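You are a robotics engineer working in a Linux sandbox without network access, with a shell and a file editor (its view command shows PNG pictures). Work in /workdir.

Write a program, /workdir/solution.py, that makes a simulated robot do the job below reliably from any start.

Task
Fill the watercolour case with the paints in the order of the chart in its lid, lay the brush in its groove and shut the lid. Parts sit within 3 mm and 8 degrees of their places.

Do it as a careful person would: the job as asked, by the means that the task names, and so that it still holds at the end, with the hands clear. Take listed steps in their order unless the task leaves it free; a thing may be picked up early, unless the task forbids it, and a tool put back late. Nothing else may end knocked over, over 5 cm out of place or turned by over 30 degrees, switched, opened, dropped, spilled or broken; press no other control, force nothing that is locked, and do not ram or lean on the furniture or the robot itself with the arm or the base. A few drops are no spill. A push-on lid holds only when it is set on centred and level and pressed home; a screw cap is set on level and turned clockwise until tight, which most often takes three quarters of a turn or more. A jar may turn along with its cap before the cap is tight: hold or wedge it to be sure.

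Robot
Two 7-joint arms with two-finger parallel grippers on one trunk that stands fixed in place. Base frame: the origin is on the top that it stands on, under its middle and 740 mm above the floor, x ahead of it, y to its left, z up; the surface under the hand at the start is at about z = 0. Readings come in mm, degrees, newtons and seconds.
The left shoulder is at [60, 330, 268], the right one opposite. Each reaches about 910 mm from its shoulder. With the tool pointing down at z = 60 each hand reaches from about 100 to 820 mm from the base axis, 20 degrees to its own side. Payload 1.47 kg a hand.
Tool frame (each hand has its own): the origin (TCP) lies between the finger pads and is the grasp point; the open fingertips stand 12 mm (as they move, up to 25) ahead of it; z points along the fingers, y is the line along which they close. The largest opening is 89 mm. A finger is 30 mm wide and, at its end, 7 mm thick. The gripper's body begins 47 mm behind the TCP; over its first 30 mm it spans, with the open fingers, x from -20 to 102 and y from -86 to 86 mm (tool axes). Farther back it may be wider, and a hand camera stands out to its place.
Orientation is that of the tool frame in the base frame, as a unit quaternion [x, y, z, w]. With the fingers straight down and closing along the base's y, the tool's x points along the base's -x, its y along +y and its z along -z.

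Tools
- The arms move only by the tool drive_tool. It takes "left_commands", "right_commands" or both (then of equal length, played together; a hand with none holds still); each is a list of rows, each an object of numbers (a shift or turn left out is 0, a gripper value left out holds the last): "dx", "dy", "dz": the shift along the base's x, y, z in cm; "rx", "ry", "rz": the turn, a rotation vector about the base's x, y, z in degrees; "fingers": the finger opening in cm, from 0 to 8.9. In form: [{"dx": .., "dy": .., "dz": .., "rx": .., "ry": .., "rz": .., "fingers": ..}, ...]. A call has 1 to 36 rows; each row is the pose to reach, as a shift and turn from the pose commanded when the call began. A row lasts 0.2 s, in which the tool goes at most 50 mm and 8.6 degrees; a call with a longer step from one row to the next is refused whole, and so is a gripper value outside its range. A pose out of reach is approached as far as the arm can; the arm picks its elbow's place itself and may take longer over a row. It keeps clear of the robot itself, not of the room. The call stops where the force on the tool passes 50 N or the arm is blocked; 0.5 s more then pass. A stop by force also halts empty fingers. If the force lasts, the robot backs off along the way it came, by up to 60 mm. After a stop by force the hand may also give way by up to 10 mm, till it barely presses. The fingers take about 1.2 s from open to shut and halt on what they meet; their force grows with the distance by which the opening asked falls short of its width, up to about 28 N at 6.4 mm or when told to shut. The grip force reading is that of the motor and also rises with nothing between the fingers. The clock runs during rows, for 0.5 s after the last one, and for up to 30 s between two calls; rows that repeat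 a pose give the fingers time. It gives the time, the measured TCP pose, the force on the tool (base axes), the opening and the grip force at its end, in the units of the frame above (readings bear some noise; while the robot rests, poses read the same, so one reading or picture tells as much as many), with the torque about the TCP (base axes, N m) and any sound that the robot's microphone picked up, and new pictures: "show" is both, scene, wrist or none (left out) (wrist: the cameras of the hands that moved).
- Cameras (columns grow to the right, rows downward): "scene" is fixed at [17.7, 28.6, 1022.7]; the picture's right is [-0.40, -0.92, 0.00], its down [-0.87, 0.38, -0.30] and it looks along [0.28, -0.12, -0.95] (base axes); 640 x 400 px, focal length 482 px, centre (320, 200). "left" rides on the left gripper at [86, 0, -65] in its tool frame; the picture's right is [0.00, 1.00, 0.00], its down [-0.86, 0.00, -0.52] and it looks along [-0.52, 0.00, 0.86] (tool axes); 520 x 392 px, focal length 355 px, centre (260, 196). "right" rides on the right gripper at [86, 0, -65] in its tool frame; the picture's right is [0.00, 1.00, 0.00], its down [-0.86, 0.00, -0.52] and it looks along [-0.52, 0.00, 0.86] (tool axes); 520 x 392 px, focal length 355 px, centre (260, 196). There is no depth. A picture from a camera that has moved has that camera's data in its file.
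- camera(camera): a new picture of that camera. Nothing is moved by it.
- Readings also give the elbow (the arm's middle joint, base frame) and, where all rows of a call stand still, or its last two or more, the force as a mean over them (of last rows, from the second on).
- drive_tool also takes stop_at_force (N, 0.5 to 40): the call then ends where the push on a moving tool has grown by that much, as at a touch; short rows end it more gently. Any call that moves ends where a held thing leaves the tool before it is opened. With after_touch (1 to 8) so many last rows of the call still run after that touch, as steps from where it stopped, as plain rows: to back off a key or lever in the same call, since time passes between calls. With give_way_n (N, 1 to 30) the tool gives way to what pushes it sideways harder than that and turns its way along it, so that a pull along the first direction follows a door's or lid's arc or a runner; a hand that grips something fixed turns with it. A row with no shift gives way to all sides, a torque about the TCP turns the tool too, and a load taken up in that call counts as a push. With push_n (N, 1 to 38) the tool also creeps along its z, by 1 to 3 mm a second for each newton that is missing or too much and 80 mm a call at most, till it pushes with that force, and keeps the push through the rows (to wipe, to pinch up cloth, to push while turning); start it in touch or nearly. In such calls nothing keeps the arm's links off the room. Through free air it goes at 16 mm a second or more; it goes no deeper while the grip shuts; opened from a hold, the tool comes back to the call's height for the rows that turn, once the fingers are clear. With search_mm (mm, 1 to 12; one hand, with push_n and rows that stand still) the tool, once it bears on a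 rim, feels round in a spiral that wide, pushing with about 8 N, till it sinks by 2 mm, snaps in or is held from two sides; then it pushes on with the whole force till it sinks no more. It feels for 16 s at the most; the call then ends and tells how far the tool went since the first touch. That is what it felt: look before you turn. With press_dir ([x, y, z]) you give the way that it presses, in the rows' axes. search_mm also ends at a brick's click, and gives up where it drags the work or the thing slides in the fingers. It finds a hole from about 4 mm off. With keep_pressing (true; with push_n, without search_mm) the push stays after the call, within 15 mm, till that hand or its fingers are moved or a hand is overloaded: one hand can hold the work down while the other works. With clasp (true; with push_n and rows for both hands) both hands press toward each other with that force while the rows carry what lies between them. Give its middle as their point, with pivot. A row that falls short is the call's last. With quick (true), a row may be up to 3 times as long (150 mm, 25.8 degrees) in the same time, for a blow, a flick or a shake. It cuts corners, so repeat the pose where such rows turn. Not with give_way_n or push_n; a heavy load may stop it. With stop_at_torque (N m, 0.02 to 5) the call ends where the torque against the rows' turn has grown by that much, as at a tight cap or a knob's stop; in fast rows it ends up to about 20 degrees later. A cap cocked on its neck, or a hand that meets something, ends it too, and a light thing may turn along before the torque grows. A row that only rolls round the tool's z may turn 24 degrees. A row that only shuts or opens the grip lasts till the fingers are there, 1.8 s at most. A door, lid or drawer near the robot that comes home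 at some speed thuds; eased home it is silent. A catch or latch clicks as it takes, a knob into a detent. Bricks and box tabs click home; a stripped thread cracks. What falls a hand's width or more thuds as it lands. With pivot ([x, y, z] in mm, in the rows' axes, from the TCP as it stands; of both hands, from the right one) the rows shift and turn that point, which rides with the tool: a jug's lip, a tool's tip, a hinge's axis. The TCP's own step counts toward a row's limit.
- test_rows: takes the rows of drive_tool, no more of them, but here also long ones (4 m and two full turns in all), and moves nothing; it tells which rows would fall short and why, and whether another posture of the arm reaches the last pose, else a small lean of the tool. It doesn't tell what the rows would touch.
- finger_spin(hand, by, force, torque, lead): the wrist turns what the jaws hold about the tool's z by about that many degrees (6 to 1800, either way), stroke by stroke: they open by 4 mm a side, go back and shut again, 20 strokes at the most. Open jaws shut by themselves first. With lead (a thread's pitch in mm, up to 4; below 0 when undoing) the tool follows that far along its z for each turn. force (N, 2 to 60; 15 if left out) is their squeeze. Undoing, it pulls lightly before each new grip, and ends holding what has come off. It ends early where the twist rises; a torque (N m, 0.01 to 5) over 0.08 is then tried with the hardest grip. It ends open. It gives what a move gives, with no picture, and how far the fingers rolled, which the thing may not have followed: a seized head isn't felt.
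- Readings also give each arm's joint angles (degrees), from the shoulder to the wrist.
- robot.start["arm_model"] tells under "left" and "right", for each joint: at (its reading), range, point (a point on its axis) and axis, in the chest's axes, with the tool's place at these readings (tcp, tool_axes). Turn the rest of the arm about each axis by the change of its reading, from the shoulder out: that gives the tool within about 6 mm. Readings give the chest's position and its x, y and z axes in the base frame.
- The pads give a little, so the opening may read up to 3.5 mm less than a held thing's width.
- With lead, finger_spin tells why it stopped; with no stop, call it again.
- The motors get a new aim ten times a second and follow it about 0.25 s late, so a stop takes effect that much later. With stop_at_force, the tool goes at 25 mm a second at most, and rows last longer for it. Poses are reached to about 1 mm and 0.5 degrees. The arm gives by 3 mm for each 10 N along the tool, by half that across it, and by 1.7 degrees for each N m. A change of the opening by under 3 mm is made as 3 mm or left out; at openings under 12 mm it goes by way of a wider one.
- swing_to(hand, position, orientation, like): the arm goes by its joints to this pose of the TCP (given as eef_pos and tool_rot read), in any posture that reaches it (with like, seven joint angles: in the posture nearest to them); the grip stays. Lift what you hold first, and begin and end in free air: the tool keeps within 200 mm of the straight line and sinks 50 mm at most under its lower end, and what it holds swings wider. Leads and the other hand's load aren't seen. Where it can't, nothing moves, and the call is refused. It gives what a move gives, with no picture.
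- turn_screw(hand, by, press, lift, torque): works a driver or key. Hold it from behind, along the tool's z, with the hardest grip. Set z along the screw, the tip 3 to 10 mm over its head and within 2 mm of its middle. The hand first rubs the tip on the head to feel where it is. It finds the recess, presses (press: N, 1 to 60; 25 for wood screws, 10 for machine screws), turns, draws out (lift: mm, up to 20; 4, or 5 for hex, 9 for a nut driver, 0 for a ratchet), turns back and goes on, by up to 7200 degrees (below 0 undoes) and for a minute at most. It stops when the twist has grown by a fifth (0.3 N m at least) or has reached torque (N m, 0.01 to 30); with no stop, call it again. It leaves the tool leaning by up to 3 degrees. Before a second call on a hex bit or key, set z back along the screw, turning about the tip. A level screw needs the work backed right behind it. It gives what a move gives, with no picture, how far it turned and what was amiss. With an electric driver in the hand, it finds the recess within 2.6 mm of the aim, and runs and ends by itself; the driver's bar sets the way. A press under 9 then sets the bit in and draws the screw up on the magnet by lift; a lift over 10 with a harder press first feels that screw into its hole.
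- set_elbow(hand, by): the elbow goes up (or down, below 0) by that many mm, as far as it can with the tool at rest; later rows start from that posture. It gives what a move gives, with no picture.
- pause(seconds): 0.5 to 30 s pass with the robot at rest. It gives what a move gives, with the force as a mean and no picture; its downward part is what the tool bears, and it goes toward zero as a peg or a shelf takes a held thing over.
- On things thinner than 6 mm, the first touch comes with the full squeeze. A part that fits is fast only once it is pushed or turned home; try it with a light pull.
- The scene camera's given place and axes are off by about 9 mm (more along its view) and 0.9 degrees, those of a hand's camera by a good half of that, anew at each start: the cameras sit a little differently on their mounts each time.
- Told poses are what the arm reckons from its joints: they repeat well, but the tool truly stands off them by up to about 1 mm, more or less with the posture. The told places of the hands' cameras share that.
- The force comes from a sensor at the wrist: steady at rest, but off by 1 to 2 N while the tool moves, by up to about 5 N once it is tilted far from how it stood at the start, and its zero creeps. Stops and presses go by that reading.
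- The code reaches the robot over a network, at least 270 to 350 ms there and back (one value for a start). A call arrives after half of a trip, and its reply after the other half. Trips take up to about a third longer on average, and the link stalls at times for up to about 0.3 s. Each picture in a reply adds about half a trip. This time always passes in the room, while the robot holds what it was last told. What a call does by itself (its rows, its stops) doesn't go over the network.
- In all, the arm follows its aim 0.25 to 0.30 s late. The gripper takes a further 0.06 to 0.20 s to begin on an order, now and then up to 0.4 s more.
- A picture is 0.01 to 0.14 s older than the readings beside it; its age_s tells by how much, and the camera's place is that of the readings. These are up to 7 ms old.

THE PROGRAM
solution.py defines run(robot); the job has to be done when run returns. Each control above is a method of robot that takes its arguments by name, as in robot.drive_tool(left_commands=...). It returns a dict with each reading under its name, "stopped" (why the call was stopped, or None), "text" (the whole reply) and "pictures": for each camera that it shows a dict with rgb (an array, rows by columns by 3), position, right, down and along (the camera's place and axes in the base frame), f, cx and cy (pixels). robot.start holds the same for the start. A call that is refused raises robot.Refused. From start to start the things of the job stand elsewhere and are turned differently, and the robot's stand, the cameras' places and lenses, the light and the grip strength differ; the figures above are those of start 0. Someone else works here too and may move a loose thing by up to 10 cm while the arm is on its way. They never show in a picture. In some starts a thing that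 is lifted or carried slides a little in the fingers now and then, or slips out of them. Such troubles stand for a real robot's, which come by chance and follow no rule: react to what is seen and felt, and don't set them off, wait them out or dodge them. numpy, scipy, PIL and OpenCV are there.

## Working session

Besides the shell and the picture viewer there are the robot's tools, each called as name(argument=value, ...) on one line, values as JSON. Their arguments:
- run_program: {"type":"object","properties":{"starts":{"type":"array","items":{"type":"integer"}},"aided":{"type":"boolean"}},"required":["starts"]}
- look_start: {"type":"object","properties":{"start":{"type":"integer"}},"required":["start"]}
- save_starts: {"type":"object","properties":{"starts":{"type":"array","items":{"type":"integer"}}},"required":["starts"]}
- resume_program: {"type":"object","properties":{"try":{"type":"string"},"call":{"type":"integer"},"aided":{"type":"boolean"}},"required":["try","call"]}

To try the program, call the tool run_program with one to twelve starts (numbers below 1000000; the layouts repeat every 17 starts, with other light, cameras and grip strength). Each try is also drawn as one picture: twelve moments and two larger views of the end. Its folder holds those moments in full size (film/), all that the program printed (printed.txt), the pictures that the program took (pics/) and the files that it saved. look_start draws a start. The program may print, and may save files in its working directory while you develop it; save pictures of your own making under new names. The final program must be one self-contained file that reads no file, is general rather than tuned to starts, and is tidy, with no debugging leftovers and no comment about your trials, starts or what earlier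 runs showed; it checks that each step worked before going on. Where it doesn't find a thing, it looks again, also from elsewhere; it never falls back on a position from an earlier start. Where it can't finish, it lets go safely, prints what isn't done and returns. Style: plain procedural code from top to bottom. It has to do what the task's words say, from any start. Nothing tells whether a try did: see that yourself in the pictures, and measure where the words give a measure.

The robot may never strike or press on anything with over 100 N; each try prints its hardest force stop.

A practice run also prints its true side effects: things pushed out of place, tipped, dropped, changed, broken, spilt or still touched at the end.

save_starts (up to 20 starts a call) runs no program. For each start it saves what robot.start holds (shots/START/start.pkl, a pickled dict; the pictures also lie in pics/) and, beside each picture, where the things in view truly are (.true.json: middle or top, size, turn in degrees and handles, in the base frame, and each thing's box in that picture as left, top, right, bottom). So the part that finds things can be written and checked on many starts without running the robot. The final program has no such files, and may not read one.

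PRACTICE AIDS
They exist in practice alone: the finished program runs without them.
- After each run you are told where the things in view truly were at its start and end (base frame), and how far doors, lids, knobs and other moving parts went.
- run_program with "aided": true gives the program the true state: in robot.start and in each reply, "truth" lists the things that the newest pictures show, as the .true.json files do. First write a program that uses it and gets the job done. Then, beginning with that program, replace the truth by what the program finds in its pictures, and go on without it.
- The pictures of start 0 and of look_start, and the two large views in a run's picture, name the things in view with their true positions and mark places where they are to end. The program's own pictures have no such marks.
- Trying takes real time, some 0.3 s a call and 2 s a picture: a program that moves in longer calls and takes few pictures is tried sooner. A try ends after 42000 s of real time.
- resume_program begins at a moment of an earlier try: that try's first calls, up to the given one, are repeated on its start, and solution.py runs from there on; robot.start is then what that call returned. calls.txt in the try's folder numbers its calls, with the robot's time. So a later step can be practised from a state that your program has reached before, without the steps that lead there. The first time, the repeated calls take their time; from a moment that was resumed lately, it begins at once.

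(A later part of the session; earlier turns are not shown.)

run_program(starts=[0], aided=true)

```text
start 0: the program ran to its end; ended at 36 s after 15 calls; force stops 0; side effects: none; picture: runs/002_start0/film.png
truly, at the start (base frame, mm): watercolour case middle [301.0, -115.0, 17.0], turned -87.0 degrees; yellow paint block middle [292.0, 181.0, 17.0], turned -84.0 degrees; orange paint block middle [325.0, -336.0, 17.0], turned -101.0 degrees; red paint block middle [387.0, 146.0, 17.0], turned -76.0 degrees; purple paint block middle [391.0, -426.0, 17.0], turned -92.0 degrees; blue paint block middle [381.0, 206.0, 17.0], turned -85.0 degrees; green paint block middle [286.0, 106.0, 17.0], turned -102.0 degrees; brown paint block middle [394.0, -306.0, 17.0], turned -76.0 degrees; travel brush middle [255.0, -368.0, 23.0], turned -90.0 degrees; watercolour case lid middle [382.0, -110.0, 68.0], turned to 112.0 degrees (shut 0.0, open 112.0); leaflet middle [607.0, -99.0, 133.0], turned -90.0 degrees; pink paint block middle [381.0, 87.0, 17.0], turned -93.0 degrees; black craft board middle [336.0, -113.0, 5.0], turned -87.0 degrees; black craft board middle [342.0, 146.0, 5.0], turned -90.0 degrees; teal paint block middle [399.0, -364.0, 17.0], turned -82.0 degrees; black craft board middle [340.0, -366.0, 11.0], turned -89.0 degrees
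truly, at the end (base frame, mm): watercolour case middle [301.0, -115.0, 17.0], turned -87.0 degrees; yellow paint block middle [292.0, 181.0, 17.0], turned -84.0 degrees; orange paint block middle [325.0, -336.0, 17.0], turned -101.0 degrees; red paint block middle [387.0, 146.0, 17.0], turned -76.0 degrees; purple paint block middle [391.0, -426.0, 17.0], turned -92.0 degrees; blue paint block middle [381.0, 206.0, 17.0], turned -85.0 degrees; green paint block middle [286.0, 106.0, 17.0], turned -102.0 degrees; brown paint block middle [394.0, -306.0, 17.0], turned -76.0 degrees; travel brush middle [255.0, -368.0, 23.0], turned -90.0 degrees; watercolour case lid middle [382.0, -110.0, 68.0], turned to 112.0 degrees (shut 0.0, open 112.0); black craft board middle [342.0, 146.0, 5.0], turned -90.0 degrees; pink paint block middle [381.0, 87.0, 17.0], turned -93.0 degrees; black craft board middle [336.0, -113.0, 5.0], turned -87.0 degrees; leaflet middle [607.0, -99.0, 133.0], turned -90.0 degrees; teal paint block middle [399.0, -364.0, 17.0], turned -82.0 degrees; black craft board middle [340.0, -366.0, 11.0], turned -89.0 degrees
truly, parts that move: watercolour case lid turns from 0 (shut) to 112 (open) degrees: 112 at the start, 112 to 112 on the way, 112 at the end
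.0, -300.0]
chest position: [-0.1, 0.0, 267.7]
chest axes: [[1.0, 0.0, 0.0], [0.0, 1.0, 0.0], [0.0, 0.0, 1.0]]
t: 31.0
left_eef_pos: [299.7, 146.2, 200.4]
left_tool_rot: [0.001, 1.0, 0.001, 0.0]
left_force: [0.0, -0.4, 0.0]
left_wrist_torque: [0.05, 0.01, 0.0]
left_width: 88.9
left_grip_force: 0.1
left_joint angles: [33.4, -32.2, 3.9, 150.8, 2.2, 61.3, -144.4]
left_elbow: [-35.1, 388.0, 544.0]
right_eef_pos: [255.2, -365.6, 199.9]
right_tool_rot: [0.001, 1.0, 0.0, 0.0]
right_force: [-0.1, -0.2, 0.0]
right_wrist_torque: [0.03, -0.02, 0.0]
right_width: 88.9
right_grip_force: 0.0
right_joint angles: [-41.7, -66.3, 25.0, 163.9, 23.1, 81.1, 145.3]
right_elbow: [-110.9, -148.1, 429.2]
right joints allow a turn about the tool's z of: [20.0, -360.0]
chest position: [-0.1, 0.0, 267.7]
chest axes: [[1.0, 0.0, 0.0], [0.0, 1.0, 0.0], [0.0, 0.0, 1.0]]
t: 33.5
left_eef_pos: [299.7, 146.2, 200.4]
left_tool_rot: [0.001, 1.0, 0.001, 0.001]
left_force: [-0.1, 0.1, -0.1]
left_wrist_torque: [-0.02, -0.01, 0.0]
left_width: 88.9
left_grip_force: 0.0
left_joint angles: [33.4, -32.2, 3.9, 150.8, 2.2, 61.3, -144.4]
left_elbow: [-34.9, 389.1, 544.0]
right_eef_pos: [430.0, -199.9, 239.9]
right_tool_rot: [-0.001, 0.996, 0.002, 0.086]
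right_force: [-0.3, -0.1, -0.2]
right_wrist_torque: [0.02, -0.04, 0.0]
right_width: 88.9
right_grip_force: 0.0
right_joint angles: [-46.6, -44.6, 56.0, 137.0, 39.2, 65.6, 168.3]
right_elbow: [-34.9, -166.0, 496.8]
right joints allow a turn about the tool's z of: [20.0, -360.0]
chest position: [-0.1, 0.0, 267.7]
chest axes: [[1.0, 0.0001, 0.0], [-0.0001, 1.0, 0.0], [0.0, 0.0, 1.0]]
t: 35.5
left_eef_pos: [299.6, 146.2, 200.3]
left_tool_rot: [0.001, 1.0, 0.001, 0.0]
left_force: [0.0, 0.2, 0.2]
left_wrist_torque: [-0.03, 0.01, 0.0]
left_width: 88.9
left_grip_force: 0.1
left_joint angles: [33.4, -32.1, 3.9, 150.8, 2.2, 61.3, -144.4]
left_elbow: [-34.9, 388.0, 543.9]
right_eef_pos: [401.3, -103.0, 258.9]
right_tool_rot: [0.004, 0.955, -0.002, 0.296]
right_force: [-0.2, -0.3, 0.2]
right_wrist_torque: [0.05, -0.01, 0.02]
right_width: 88.9
right_grip_force: 0.1
right_joint angles: [-33.5, -75.0, 62.2, 146.1, 61.1, 57.8, 175.8]
right_elbow: [-144.8, -139.0, 367.1]
right hand out of reach, approached as far as the arm can: row 4 (row 4: the arm would meet the robot's body; short by 3.0 mm and 1.0 degrees)
right joints allow a turn about the tool's z of: [0.0, -360.0]
chest position: [-0.1, 0.0, 267.7]
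chest axes: [[1.0, 0.0, 0.0], [0.0, 1.0, 0.0], [0.0, 0.0, 1.0]]
```

```bash
cd /workdir; ls runs/002_start0 runs/002_start0/pics runs/002_start0/film; cat runs/002_start0/calls.txt | cut -c1-200; grep -E "joints allow|reach|joint angles" runs/002_start0/printed.txt
```

```text
runs/002_start0:
calls.txt
film
film.png
pics
printed.txt
solution.py

runs/002_start0/film:
00_0s.png
01_6s.png
02_6s.png
03_12s.png
04_12s.png
05_19s.png
06_19s.png
07_27s.png
08_27s.png
09_34s.png
10_34s.png
11_36s.png

runs/002_start0/pics:
000_left.json
000_left.png
000_right.json
000_right.png
000_scene.json
000_scene.png
002_left.json
002_left.png
003_left.json
003_left.png
005_left.json
005_left.png
006_left.json
006_left.png
009_left.json
009_left.png
010_left.json
010_left.png
013_right.json
013_right.png
014_right.json
014_right.png
015_right.json
015_right.png
018_right.json
018_right.png
020_right.json
020_right.png
1 2.1 s drive_tool
2 4.0 s drive_tool
3 5.9 s drive_tool
4 7.5 s drive_tool
5 9.6 s drive_tool
6 11.7 s drive_tool
7 14.4 s drive_tool
8 16.5 s drive_tool
9 18.6 s drive_tool
10 21.1 s drive_tool
11 23.2 s drive_tool
12 27.1 s drive_tool
13 31.0 s drive_tool
14 33.5 s drive_tool
15 35.5 s drive_tool
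left_joint angles: [41.4, -5.8, 15.6, 114.5, 1.6, 71.1, -123.6]
right_joint angles: [-55.0, -21.7, 16.2, 116.4, 6.1, 84.7, 139.7]
left joints allow a turn about the tool's z of: [50.0, -300.0]
left_joint angles: [47.1, 3.2, 22.5, 118.2, -1.5, 58.9, -109.7]
right_joint angles: [-55.0, -21.8, 16.2, 116.4, 6.1, 84.7, 139.7]
left joints allow a turn about the tool's z of: [60.0, -280.0]
left_joint angles: [46.7, 11.9, 21.8, 124.0, -6.2, 45.1, -107.5]
right_joint angles: [-55.0, -21.8, 16.2, 116.4, 6.1, 84.7, 139.7]
left joints allow a turn about the tool's z of: [70.0, -290.0]
left_joint angles: [44.7, 18.1, 19.5, 121.5, -8.9, 41.7, -110.0]
right_joint angles: [-55.0, -21.8, 16.2, 116.4, 6.1, 84.7, 139.7]
left joints allow a turn about the tool's z of: [100.0, -300.0]
left_joint angles: [33.7, 18.3, 25.6, 106.1, 14.2, 70.9, -127.1]
right_joint angles: [-55.0, -21.8, 16.2, 116.4, 6.1, 84.7, 139.7]
left joints allow a turn about the tool's z of: [50.0, -310.0]
left_joint angles: [41.3, 3.4, 28.3, 118.1, -1.6, 58.9, -109.6]
right_joint angles: [-55.0, -21.7, 16.2, 116.4, 6.1, 84.7, 139.7]
left joints allow a turn about the tool's z of: [60.0, -280.0]
left_joint angles: [33.5, -32.3, 3.6, 151.1, 2.1, 61.2, -144.6]
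right_joint angles: [-55.0, -21.7, 16.2, 116.4, 6.1, 84.7, 139.7]
left joints allow a turn about the tool's z of: [100.0, -360.0]
left_joint angles: [32.1, -20.1, 0.8, 167.0, 0.3, 33.1, -147.4]
right_joint angles: [-55.0, -21.8, 16.2, 116.4, 6.1, 84.7, 139.7]
left joints allow a turn about the tool's z of: [70.0, -360.0]
left_joint angles: [33.4, -32.2, 3.9, 150.8, 2.2, 61.3, -144.4]
right_joint angles: [-55.0, -21.8, 16.2, 116.4, 6.1, 84.7, 139.7]
left joints allow a turn about the tool's z of: [100.0, -360.0]
left_joint angles: [33.4, -32.2, 3.9, 150.8, 2.2, 61.3, -144.5]
right_joint angles: [-39.6, -55.3, 26.0, 160.0, 22.1, 73.7, 149.6]
right joints allow a turn about the tool's z of: [80.0, -360.0]
left_joint angles: [33.4, -32.2, 3.9, 150.8, 2.2, 61.3, -144.4]
right_joint angles: [-33.2, -57.1, 31.0, 177.5, 30.2, 59.0, 148.4]
right joints allow a turn about the tool's z of: [10.0, -360.0]
left_joint angles: [33.4, -32.2, 3.9, 150.8, 2.2, 61.3, -144.4]
right_joint angles: [-18.1, -52.9, 10.9, 178.8, 10.8, 53.8, 71.9]
right joints allow a turn about the tool's z of: [100.0, -300.0]
left_joint angles: [33.4, -32.2, 3.9, 150.8, 2.2, 61.3, -144.4]
right_joint angles: [-41.7, -66.3, 25.0, 163.9, 23.1, 81.1, 145.3]
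right joints allow a turn about the tool's z of: [20.0, -360.0]
left_joint angles: [33.4, -32.2, 3.9, 150.8, 2.2, 61.3, -144.4]
right_joint angles: [-46.6, -44.6, 56.0, 137.0, 39.2, 65.6, 168.3]
right joints allow a turn about the tool's z of: [20.0, -360.0]
left_joint angles: [33.4, -32.1, 3.9, 150.8, 2.2, 61.3, -144.4]
right_joint angles: [-33.5, -75.0, 62.2, 146.1, 61.1, 57.8, 175.8]
right hand out of reach, approached as far as the arm can: row 4 (row 4: the arm would meet the robot's body; short by 3.0 mm and 1.0 degrees)
right joints allow a turn about the tool's z of: [0.0, -360.0]
```

View /workdir/runs/002_start0/film.png

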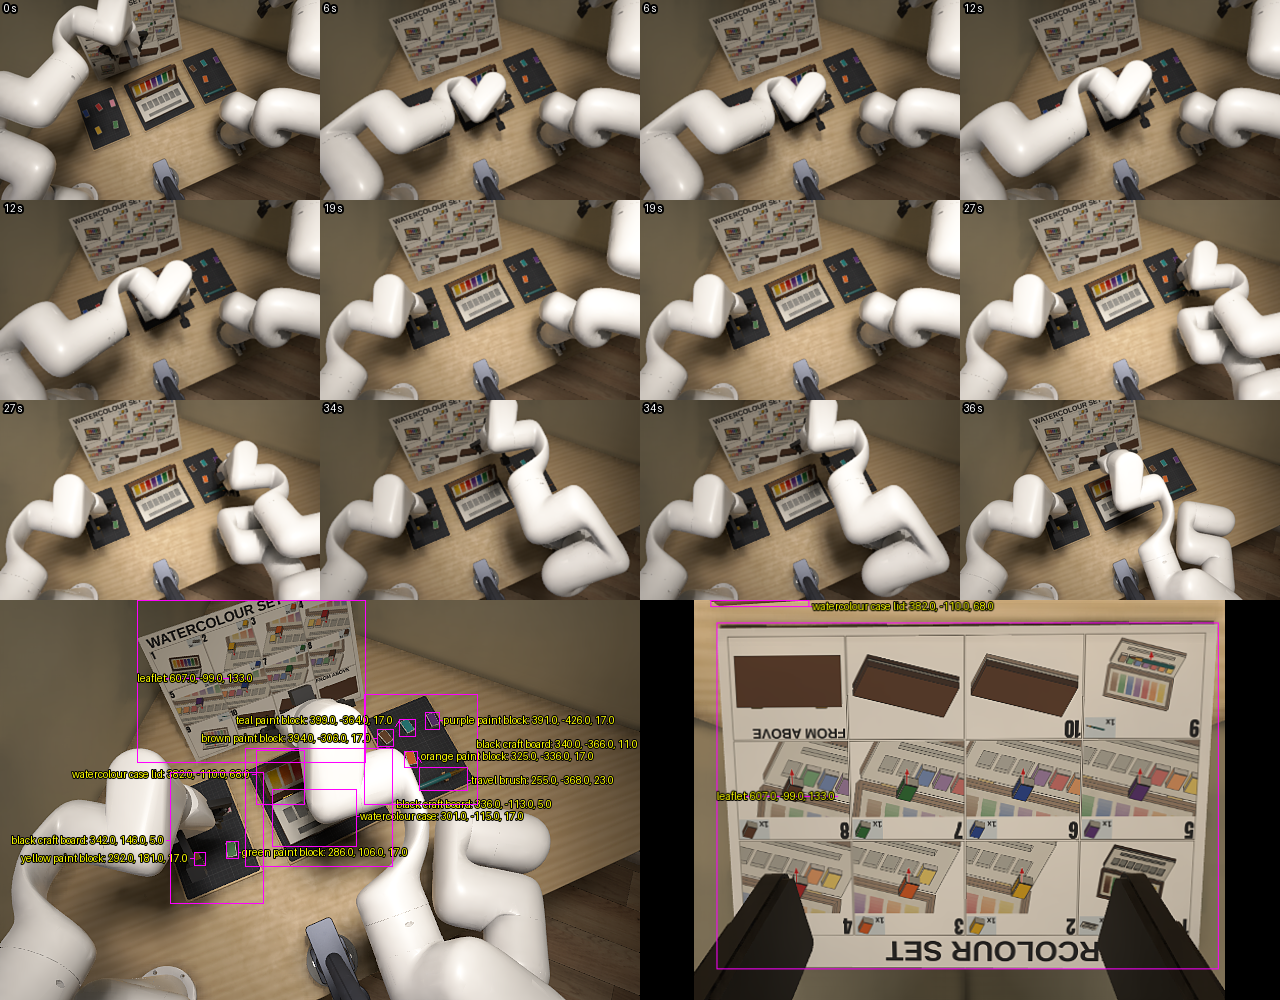

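```bash
cd /workdir; cat > mont.py <<'EOF'
import sys
from PIL import Image, ImageDraw
# usage: mont.py out cols scale rot files...
out, cols, sc, rot = sys.argv[1], int(sys.argv[2]), float(sys.argv[3]), int(sys.argv[4])
ims=[]
for f in sys.argv[5:]:
    im=Image.open(f).convert('RGB').rotate(rot,expand=True)
    im=im.resize((int(im.width*sc),int(im.height*sc)),Image.LANCZOS)
    ImageDraw.Draw(im).text((3,3),'/'.join(f.split('/')[-3:]).replace('/pics',''),fill=(255,255,0))
    ims.append(im)
w=max(i.width for i in ims);h=max(i.height for i in ims)
W=Image.new('RGB',(w*cols,h*((len(ims)+cols-1)//cols)))
for k,i in enumerate(ims): W.paste(i,((k%cols)*w,(k//cols)*h))
W.save(out)
EOF
P=runs/002_start0/pics; python3 mont.py v/a.png 2 1.4 180 $P/002_left.png $P/003_left.png $P/005_left.png $P/006_left.png;  python3 mont.py v/b.png 2 1.2 180 $P/009_left.png $P/010_left.png $P/013_right.png $P/014_right.png $P/015_right.png $P/020_right.png
```

```text
(no output)
```

View /workdir/v/a.png

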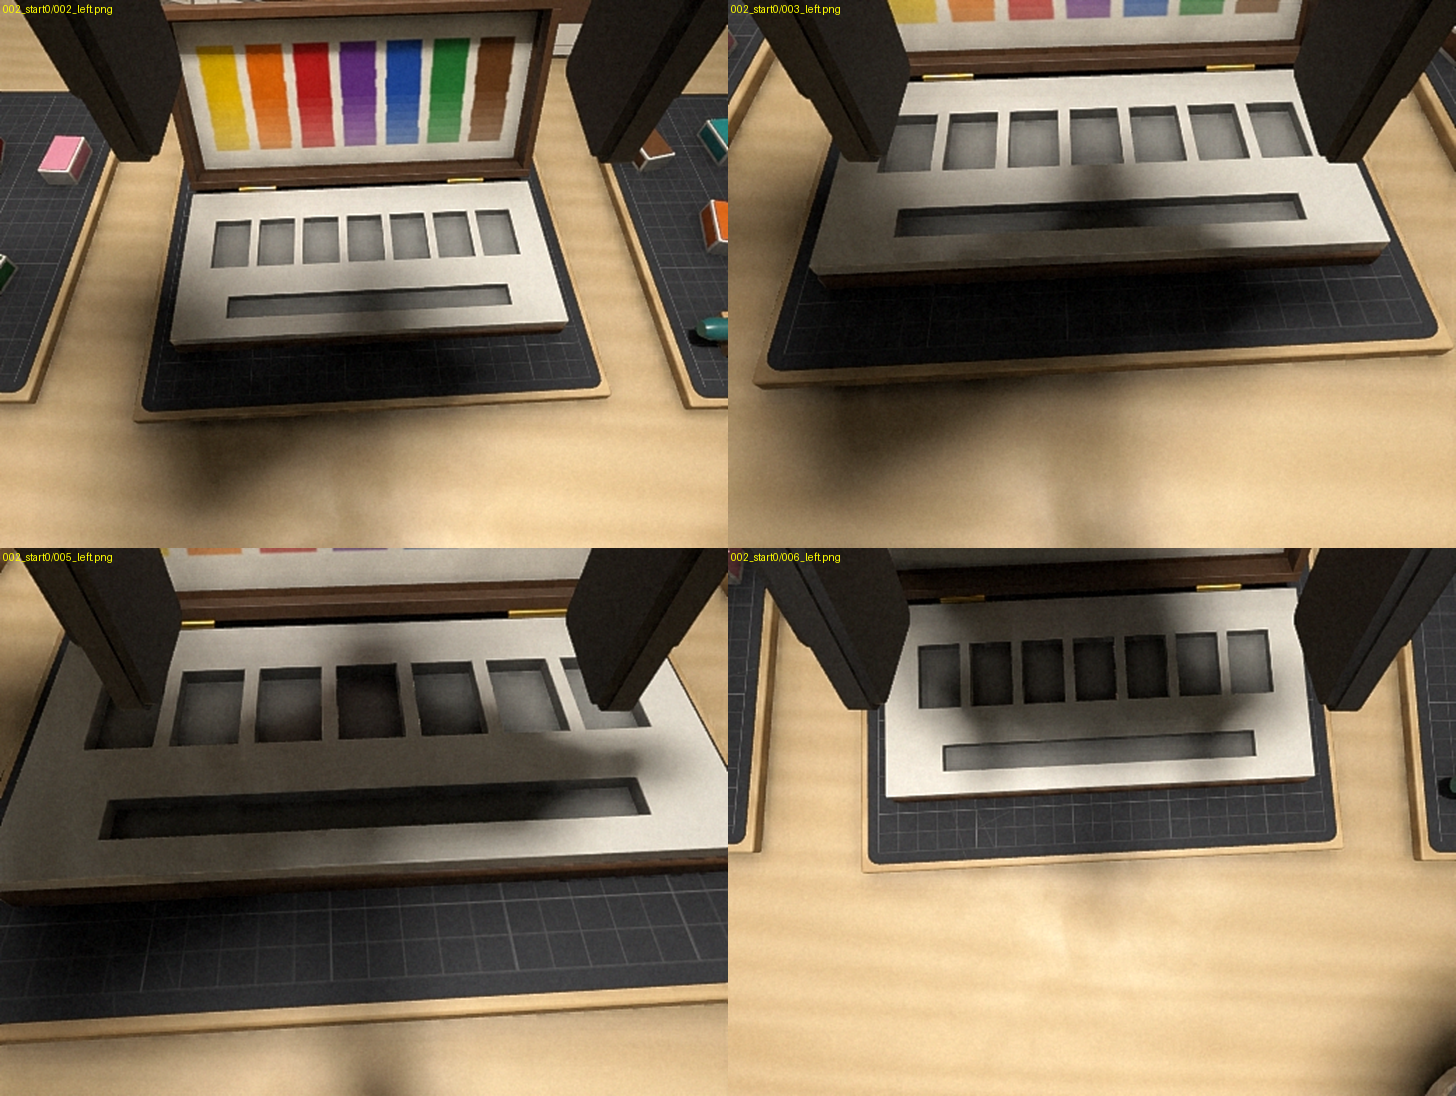

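View /workdir/v/b.png

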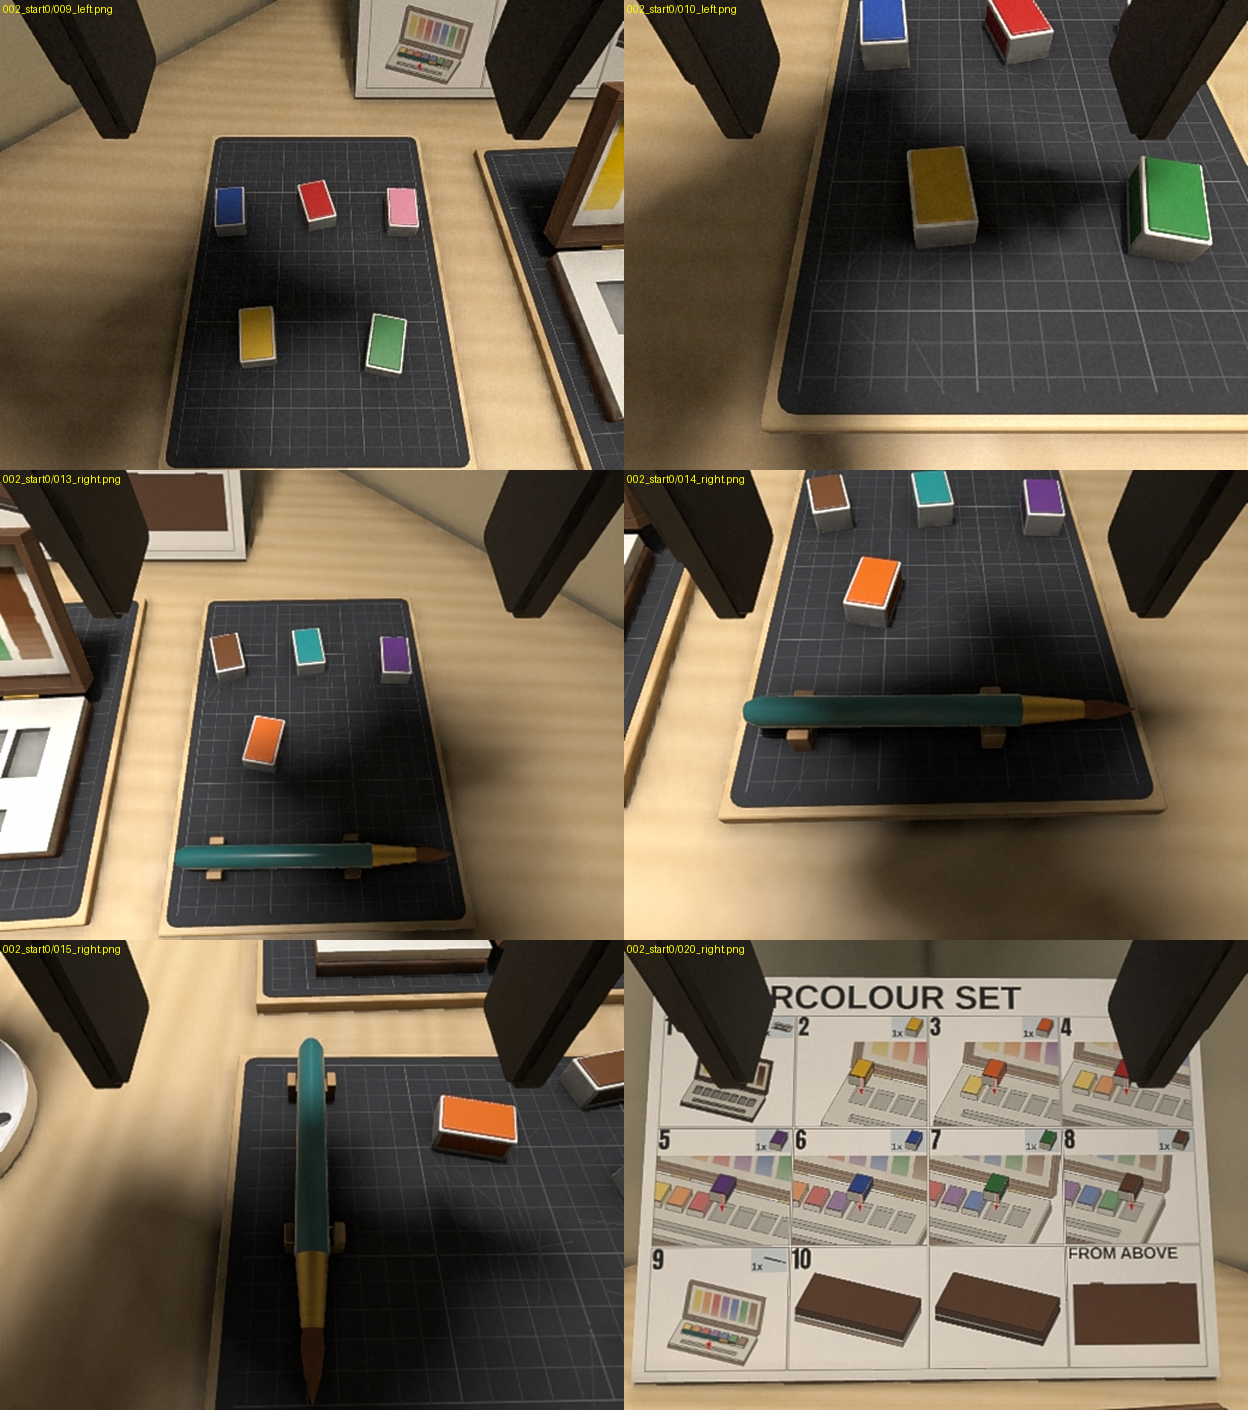

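```bash
cd /workdir; cat > dev.py <<'EOF'
import json, numpy as np, cv2
from PIL import Image
def load(path):
    path=path.replace('.png','')
    d=json.load(open(path+'.json'))
    p={k:(np.array(v,float) if isinstance(v,list) else v) for k,v in d.items()}
    p['rgb']=np.array(Image.open(path+'.png').convert('RGB'))
    return p
def proj(p,P):
    d=np.asarray(P,float)-p['position']
    z=d@p['along']
    return np.stack([p['cx']+p['f']*(d@p['right'])/z,p['cy']+p['f']*(d@p['down'])/z],-1)
def ray(p,uv):
    uv=np.asarray(uv,float)
    return p['along']+((uv[...,0]-p['cx'])/p['f'])[...,None]*p['right']+((uv[...,1]-p['cy'])/p['f'])[...,None]*p['down']
def onz(p,uv,z):
    r=ray(p,uv); return p['position']+r*((z-p['position'][2])/r[...,2])[...,None]
def ortho(p,o,eu,ev,ur,vr,s,off=-0.5):
    u=np.arange(ur[0],ur[1],s); v=np.arange(vr[0],vr[1],s)
    P=np.asarray(o,float)+u[None,:,None]*np.asarray(eu)+v[:,None,None]*np.asarray(ev)
    uv=(proj(p,P)+off).astype(np.float32)
    return cv2.remap(p['rgb'],uv[...,0],uv[...,1],cv2.INTER_CUBIC)
def grid(im,ur,vr,s,step=10):
    im=im.copy()
    for u in range(int(np.ceil(ur[0]/step))*step,int(ur[1]),step):
        x=int(round((u-ur[0])/s)); cv2.line(im,(x,0),(x,8),(0,255,0),1); cv2.putText(im,str(u),(x-8,20),0,0.3,(0,255,0))
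    for v in range(int(np.ceil(vr[0]/step))*step,int(vr[1]),step):
        y=int(round((v-vr[0])/s)); cv2.line(im,(0,y),(8,y),(0,255,0),1); cv2.putText(im,str(v),(10,y+3),0,0.3,(0,255,0))
    return im
EOF
python3 -c "
from dev import *
a=np.radians(-87); eu=np.array([np.cos(a),np.sin(a),0]); ev=np.array([np.sin(a),-np.cos(a),0])
print(eu,ev)
ims=[]
for n in ['002','003','006']:
    p=load(f'runs/002_start0/pics/{n}_left')
    print(p['position'],p['right'],p['down'],p['along'])
    im=ortho(p,[301,-115,25],eu,ev,(-115,115),(-60,60),0.2)
    g=(im/255.)**0.6*255
    ims.append(grid(g.astype(np.uint8),(-115,115),(-60,60),0.2))
Image.fromarray(np.vstack(ims)).save('v/a.png')
"
```

```text
[ 0.05233596 -0.99862953  0.        ] [-0.99862953 -0.05233596  0.        ]
[ 144.2 -117.2  264.9] [2.0e-04 1.0e+00 1.7e-03] [ 0.8553 -0.001   0.5182] [ 0.5182  0.0013 -0.8553]
[ 155.  -116.3  175.4] [-1.e-04  1.e+00  9.e-04] [ 8.557e-01 -4.000e-04  5.175e-01] [ 5.175e-01  8.000e-04 -8.557e-01]
[ 209.9 -116.   265.2] [-2.7e-03  1.0e+00 -9.0e-04] [0.9939 0.0028 0.1106] [ 1.106e-01 -5.000e-04 -9.939e-01]
```

View /workdir/v/a.png

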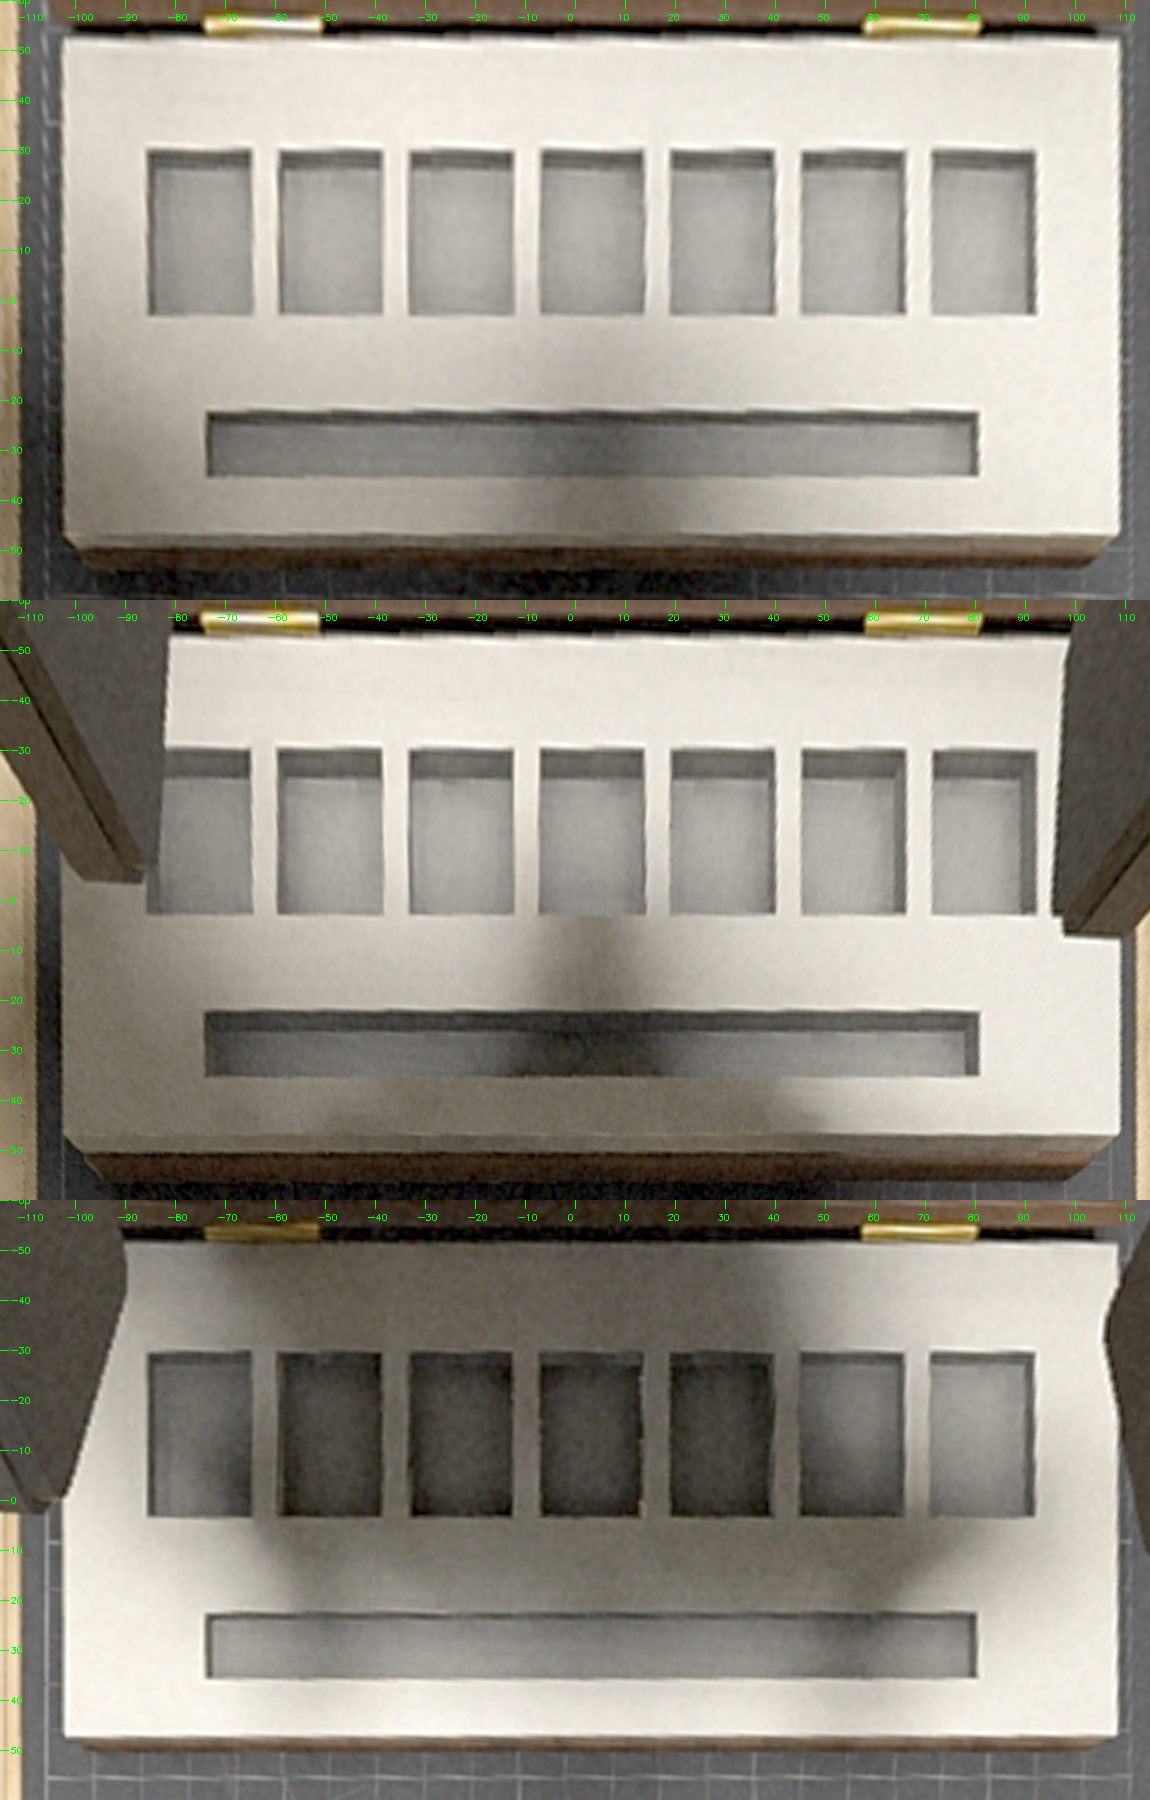

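```bash
cd /workdir; cat > exp_head.py <<'EOF'
import numpy as np
from scipy.spatial.transform import Rotation as Rot
D = Rot.from_quat([0, 1, 0, 0])
def ori(yaw, pitch=0, roll=0):
    return Rot.from_euler('z', yaw, degrees=True) * Rot.from_euler('y', pitch, degrees=True) * Rot.from_euler('x', roll, degrees=True) * D
def pose(r, h):
    return np.array(r[h+'_eef_pos'], float), Rot.from_quat(r[h+'_tool_rot'])
S={}
def go(h, p, R, show=None, fingers=None, step=35, hold=1, **kw):
    robot=S['robot']
    p0, R0 = pose(S['st'], h)
    d = np.array(p) - p0
    rv = (R * R0.inv()).as_rotvec(degrees=True)
    n = int(max(1, np.ceil(np.linalg.norm(d)/step), np.ceil(np.linalg.norm(rv)/7)))
    rows = []
    for i in list(range(1, n+1)) + [n]*hold:
        f = i/n
        row = dict(dx=d[0]*f/10, dy=d[1]*f/10, dz=d[2]*f/10, rx=rv[0]*f, ry=rv[1]*f, rz=rv[2]*f)
        if fingers is not None: row['fingers'] = fingers/10
        rows.append(row)
    kw[h+'_commands']= rows
    if show: kw['show'] = show
    st = S['st'] = robot.drive_tool(**kw)
    extra=[l for l in st['text'].split('\n') if not l.startswith(('left_','right_','chest','t:')) and 'joints allow' not in l]
    print(st['t'],h,np.round(p,1),st[h+'_eef_pos'],'F',st[h+'_force'],'w',st[h+'_width'],st[h+'_grip_force'],st['stopped'],extra)
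    return st
EOF
cp exp_head.py solution.py; cat >> solution.py <<'EOF'
def run(robot):
    S['robot']=robot; S['st']=robot.start
    go('left', [330, 120, 260], ori(90))
    go('right', [330, -200, 330], ori(90,-59))
    for w in (89, 42, 32, 14):
        go('left', [330, 120, 260], ori(90), fingers=w, hold=3)
        robot.camera(camera='right')
    go('left', [230, 20, 120], ori(90))
    go('right', [330, -400, 330], ori(90,0))
    for w in (89, 60, 44, 32, 20, 12, 0):
        go('left', [170, 20, 40], ori(90), fingers=w, hold=3)
        go('left', [170, 20, 5], ori(90), stop_at_force=3, step=3, hold=0)
        go('left', [170, 20, 40], ori(90))
    go('left', [170, 20, 170], ori(90))
    go('left', [430, -108, 190], ori(0))
    go('left', [430, -108, 125], ori(0))
    for x in (420,410,400,390,380,370,360,350):
        st=go('left', [x, -110, 125], ori(0),step=3,show='scene')
        print([ (t.get('now'),t['centre']) for t in st['truth'] if 'case' in t['name']])
    go('left', [350, -110, 220], ori(0),show='scene')
EOF
```

```text
(no output)
```

run_program(starts=[0], aided=true)

```text
start 0: the program ran to its end; ended at 86 s after 45 calls; force stops 0; side effects: none; picture: runs/003_start0/film.png
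truly, at the start (base frame, mm): watercolour case middle [301.0, -115.0, 17.0], turned -87.0 degrees; yellow paint block middle [292.0, 181.0, 17.0], turned -84.0 degrees; orange paint block middle [325.0, -336.0, 17.0], turned -101.0 degrees; red paint block middle [387.0, 146.0, 17.0], turned -76.0 degrees; purple paint block middle [391.0, -426.0, 17.0], turned -92.0 degrees; blue paint block middle [381.0, 206.0, 17.0], turned -85.0 degrees; green paint block middle [286.0, 106.0, 17.0], turned -102.0 degrees; brown paint block middle [394.0, -306.0, 17.0], turned -76.0 degrees; travel brush middle [255.0, -368.0, 23.0], turned -90.0 degrees; watercolour case lid middle [382.0, -110.0, 68.0], turned to 112.0 degrees (shut 0.0, open 112.0); leaflet middle [607.0, -99.0, 133.0], turned -90.0 degrees; pink paint block middle [381.0, 87.0, 17.0], turned -93.0 degrees; black craft board middle [336.0, -113.0, 5.0], turned -87.0 degrees; black craft board middle [342.0, 146.0, 5.0], turned -90.0 degrees; teal paint block middle [399.0, -364.0, 17.0], turned -82.0 degrees; black craft board middle [340.0, -366.0, 11.0], turned -89.0 degrees
truly, at the end (base frame, mm): watercolour case middle [301.0, -115.0, 17.0], turned -87.0 degrees; yellow paint block middle [292.0, 181.0, 17.0], turned -84.0 degrees; orange paint block middle [325.0, -336.0, 17.0], turned -101.0 degrees; red paint block middle [387.0, 146.0, 17.0], turned -76.0 degrees; purple paint block middle [391.0, -426.0, 17.0], turned -92.0 degrees; green paint block middle [286.0, 106.0, 17.0], turned -102.0 degrees; brown paint block middle [394.0, -306.0, 17.0], turned -76.0 degrees; travel brush middle [255.0, -368.0, 23.0], turned -90.0 degrees; watercolour case lid middle [301.0, -115.0, 37.0],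 turned to -0.0 degrees (shut 0.0, open 112.0); black craft board middle [336.0, -113.0, 5.0], turned -87.0 degrees; pink paint block middle [381.0, 87.0, 17.0], turned -93.0 degrees; leaflet middle [607.0, -99.0, 133.0], turned -90.0 degrees; teal paint block middle [399.0, -364.0, 17.0], turned -82.0 degrees; black craft board middle [340.0, -366.0, 11.0], turned -89.0 degrees; black craft board middle [342.0, 146.0, 5.0], turned -90.0 degrees
truly, parts that move: watercolour case lid turns from 0 (shut) to 112 (open) degrees: 112 at the start, -0 to 112 on the way, -0 at the end
 tool changed by as much as was asked; the commanded pose now lies on the row's line, as far along as the tool got ["stopped in row 7 (left hand): the force on the tool changed by as much as was asked; the commanded pose now lies on the row's line, as far along as the tool got"]
54.8 left [170  20  40] [169.8, 20.5, 40.1] F [0.0, -0.1, -0.2] w 11.7 0.1 None []
56.5 left [170  20  40] [169.8, 20.4, 40.0] F [-0.1, 0.3, 0.0] w 0.0 22.6 None []
58.8 left [170  20   5] [170.2, 20.1, 24.5] F [0.3, -0.2, 0.5] w 0.0 22.9 stopped in row 7 (left hand): the force on the tool changed by as much as was asked; the commanded pose now lies on the row's line, as far along as the tool got ["stopped in row 7 (left hand): the force on the tool changed by as much as was asked; the commanded pose now lies on the row's line, as far along as the tool got"]
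60.1 left [170  20  40] [169.7, 19.4, 40.3] F [0.2, 0.0, -0.2] w 0.0 23.0 None []
62.0 left [170  20 170] [170.1, 20.4, 169.5] F [0.3, 0.2, -0.1] w 0.0 22.6 None []
65.7 left [ 430 -108  190] [430.3, -108.0, 190.5] F [-0.1, 0.0, -0.2] w 0.0 22.2 None []
67.2 left [ 430 -108  125] [429.6, -108.1, 124.3] F [0.0, 0.1, 0.1] w 0.0 22.5 None []
69.2 left [ 420 -110  125] [420.6, -110.5, 124.7] F [0.2, 0.1, -0.3] w 0.0 23.0 None []
[(None, [301.0, -115.0, 17.0]), (112.0, [382.0, -110.0, 68.0])]
71.2 left [ 410 -110  125] [410.0, -109.7, 125.9] F [0.4, -0.2, -0.2] w 0.0 22.3 None []
[(None, [301.0, -115.0, 17.0]), (105.6, [377.0, -111.0, 71.0])]
73.3 left [ 400 -110  125] [399.8, -109.8, 124.4] F [0.3, -0.2, 0.0] w 0.0 21.7 None []
[(None, [301.0, -115.0, 17.0]), (99.3, [372.0, -111.0, 74.0])]
75.4 left [ 390 -110  125] [390.0, -110.3, 125.4] F [0.2, -0.3, -0.3] w 0.0 22.8 None []
[(None, [301.0, -115.0, 17.0]), (93.7, [367.0, -111.0, 76.0])]
77.5 left [ 380 -110  125] [379.6, -109.5, 124.9] F [0.5, 0.0, 0.0] w 0.0 22.3 None []
[(None, [301.0, -115.0, 17.0]), (86.8, [361.0, -112.0, 77.0])]
79.6 left [ 370 -110  125] [370.4, -109.7, 125.1] F [0.1, -0.3, -0.1] w 0.0 22.4 None []
[(None, [301.0, -115.0, 17.0]), (79.5, [354.0, -112.0, 78.0])]
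81.7 left [ 360 -110  125] [359.9, -110.3, 124.6] F [0.3, -0.1, -0.2] w 0.0 22.9 None []
[(None, [301.0, -115.0, 17.0]), (71.8, [347.0, -112.0, 78.0])]
83.8 left [ 350 -110  125] [350.2, -110.3, 124.9] F [0.1, -0.2, 0.0] w 0.0 22.7 None ['heard: thud']
[(None, [301.0, -115.0, 17.0]), (-0.0, [301.0, -115.0, 37.0])]
85.7 left [ 350 -110  220] [349.4, -110.0, 220.3] F [0.2, 0.0, -0.3] w 0.0 22.3 None []
```

```bash
cd /workdir; cut -c1-130 runs/003_start0/printed.txt | head -32; P=runs/003_start0/pics; ls $P | grep png | tr '\n' ' '; python3 mont.py v/a.png 2 1.2 180 $(ls $P/*right.png | tail -4)
```

```text
3.5 left [330 120 260] [329.8, 120.4, 260.1] F [-0.1, -0.1, -0.3] w 88.9 0.1 None []
7.7 right [ 330 -200  330] [330.0, -199.7, 329.8] F [0.0, -0.6, -0.2] w 88.9 0.0 None []
9.4 left [330 120 260] [329.9, 119.9, 260.1] F [0.2, -0.2, 0.0] w 88.9 0.0 None []
11.7 left [330 120 260] [329.9, 120.2, 260.0] F [-0.2, 0.0, -0.1] w 42.1 0.1 None []
13.9 left [330 120 260] [329.9, 120.2, 260.0] F [0.0, -0.2, 0.1] w 32.0 0.1 None []
16.2 left [330 120 260] [330.0, 120.0, 259.9] F [-0.3, 0.1, 0.1] w 14.0 0.0 None []
19.0 left [230  20 120] [229.1, 19.5, 119.8] F [-0.1, -0.2, 0.0] w 14.0 0.0 None []
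22.0 right [ 330 -400  330] [330.1, -400.3, 330.2] F [-0.1, 0.0, 0.0] w 88.9 0.1 None []
24.1 left [170  20  40] [170.5, 19.8, 40.2] F [-0.1, 0.0, 0.0] w 88.4 0.0 None []
26.6 left [170  20   5] [170.4, 20.4, 21.1] F [-0.5, 0.6, 1.3] w 88.4 0.6 stopped in row 9 (left hand): the force on the tool chan
27.9 left [170  20  40] [169.8, 20.0, 40.4] F [0.0, 0.0, -0.1] w 88.4 0.1 None []
29.6 left [170  20  40] [170.5, 19.2, 39.5] F [0.0, 0.0, 0.0] w 59.5 0.1 None []
32.2 left [170  20   5] [170.2, 20.1, 21.2] F [0.3, -0.1, 1.0] w 59.5 0.0 stopped in row 8 (left hand): the force on the tool chan
33.5 left [170  20  40] [169.6, 19.8, 40.0] F [0.0, -0.1, -0.1] w 59.5 0.1 None []
35.2 left [170  20  40] [169.7, 19.8, 39.9] F [0.2, -0.2, -0.2] w 43.7 0.1 None []
37.6 left [170  20   5] [170.4, 19.9, 23.8] F [0.0, -0.2, 0.0] w 43.7 0.0 stopped in row 8 (left hand): the force on the tool chan
39.0 left [170  20  40] [169.4, 20.7, 39.8] F [0.1, -0.1, -0.1] w 43.7 0.2 None []
40.7 left [170  20  40] [170.3, 19.9, 39.9] F [0.1, 0.1, -0.1] w 31.7 0.0 None []
43.0 left [170  20   5] [170.5, 19.6, 24.9] F [0.0, -0.3, 0.0] w 31.7 0.0 stopped in row 7 (left hand): the force on the tool chan
44.3 left [170  20  40] [169.4, 19.9, 39.7] F [0.0, -0.2, -0.2] w 31.7 0.1 None []
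46.0 left [170  20  40] [170.6, 20.4, 40.5] F [0.1, 0.1, -0.3] w 19.5 0.0 None []
48.3 left [170  20   5] [170.3, 20.0, 25.4] F [0.2, -0.1, 0.0] w 19.5 0.0 stopped in row 7 (left hand): the force on the tool chan
49.6 left [170  20  40] [169.9, 20.0, 40.4] F [0.3, 0.0, 0.0] w 19.5 0.1 None []
51.3 left [170  20  40] [169.9, 19.9, 40.3] F [-0.1, -0.1, 0.0] w 11.7 0.0 None []
53.5 left [170  20   5] [169.9, 19.5, 25.3] F [0.2, 0.4, 1.0] w 11.7 0.0 stopped in row 7 (left hand): the force on the tool chang
54.8 left [170  20  40] [169.8, 20.5, 40.1] F [0.0, -0.1, -0.2] w 11.7 0.1 None []
56.5 left [170  20  40] [169.8, 20.4, 40.0] F [-0.1, 0.3, 0.0] w 0.0 22.6 None []
58.8 left [170  20   5] [170.2, 20.1, 24.5] F [0.3, -0.2, 0.5] w 0.0 22.9 stopped in row 7 (left hand): the force on the tool chan
60.1 left [170  20  40] [169.7, 19.4, 40.3] F [0.2, 0.0, -0.2] w 0.0 23.0 None []
62.0 left [170  20 170] [170.1, 20.4, 169.5] F [0.3, 0.2, -0.1] w 0.0 22.6 None []
65.7 left [ 430 -108  190] [430.3, -108.0, 190.5] F [-0.1, 0.0, -0.2] w 0.0 22.2 None []
67.2 left [ 430 -108  125] [429.6, -108.1, 124.3] F [0.0, 0.1, 0.1] w 0.0 22.5 None []
000_left.png 000_right.png 000_scene.png 005_right.png 007_right.png 010_right.png 012_right.png 049_scene.png 050_scene.png 051_scene.png 052_scene.png 053_scene.png 054_scene.png 055_scene.png 056_scene.png 057_scene.png 
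```

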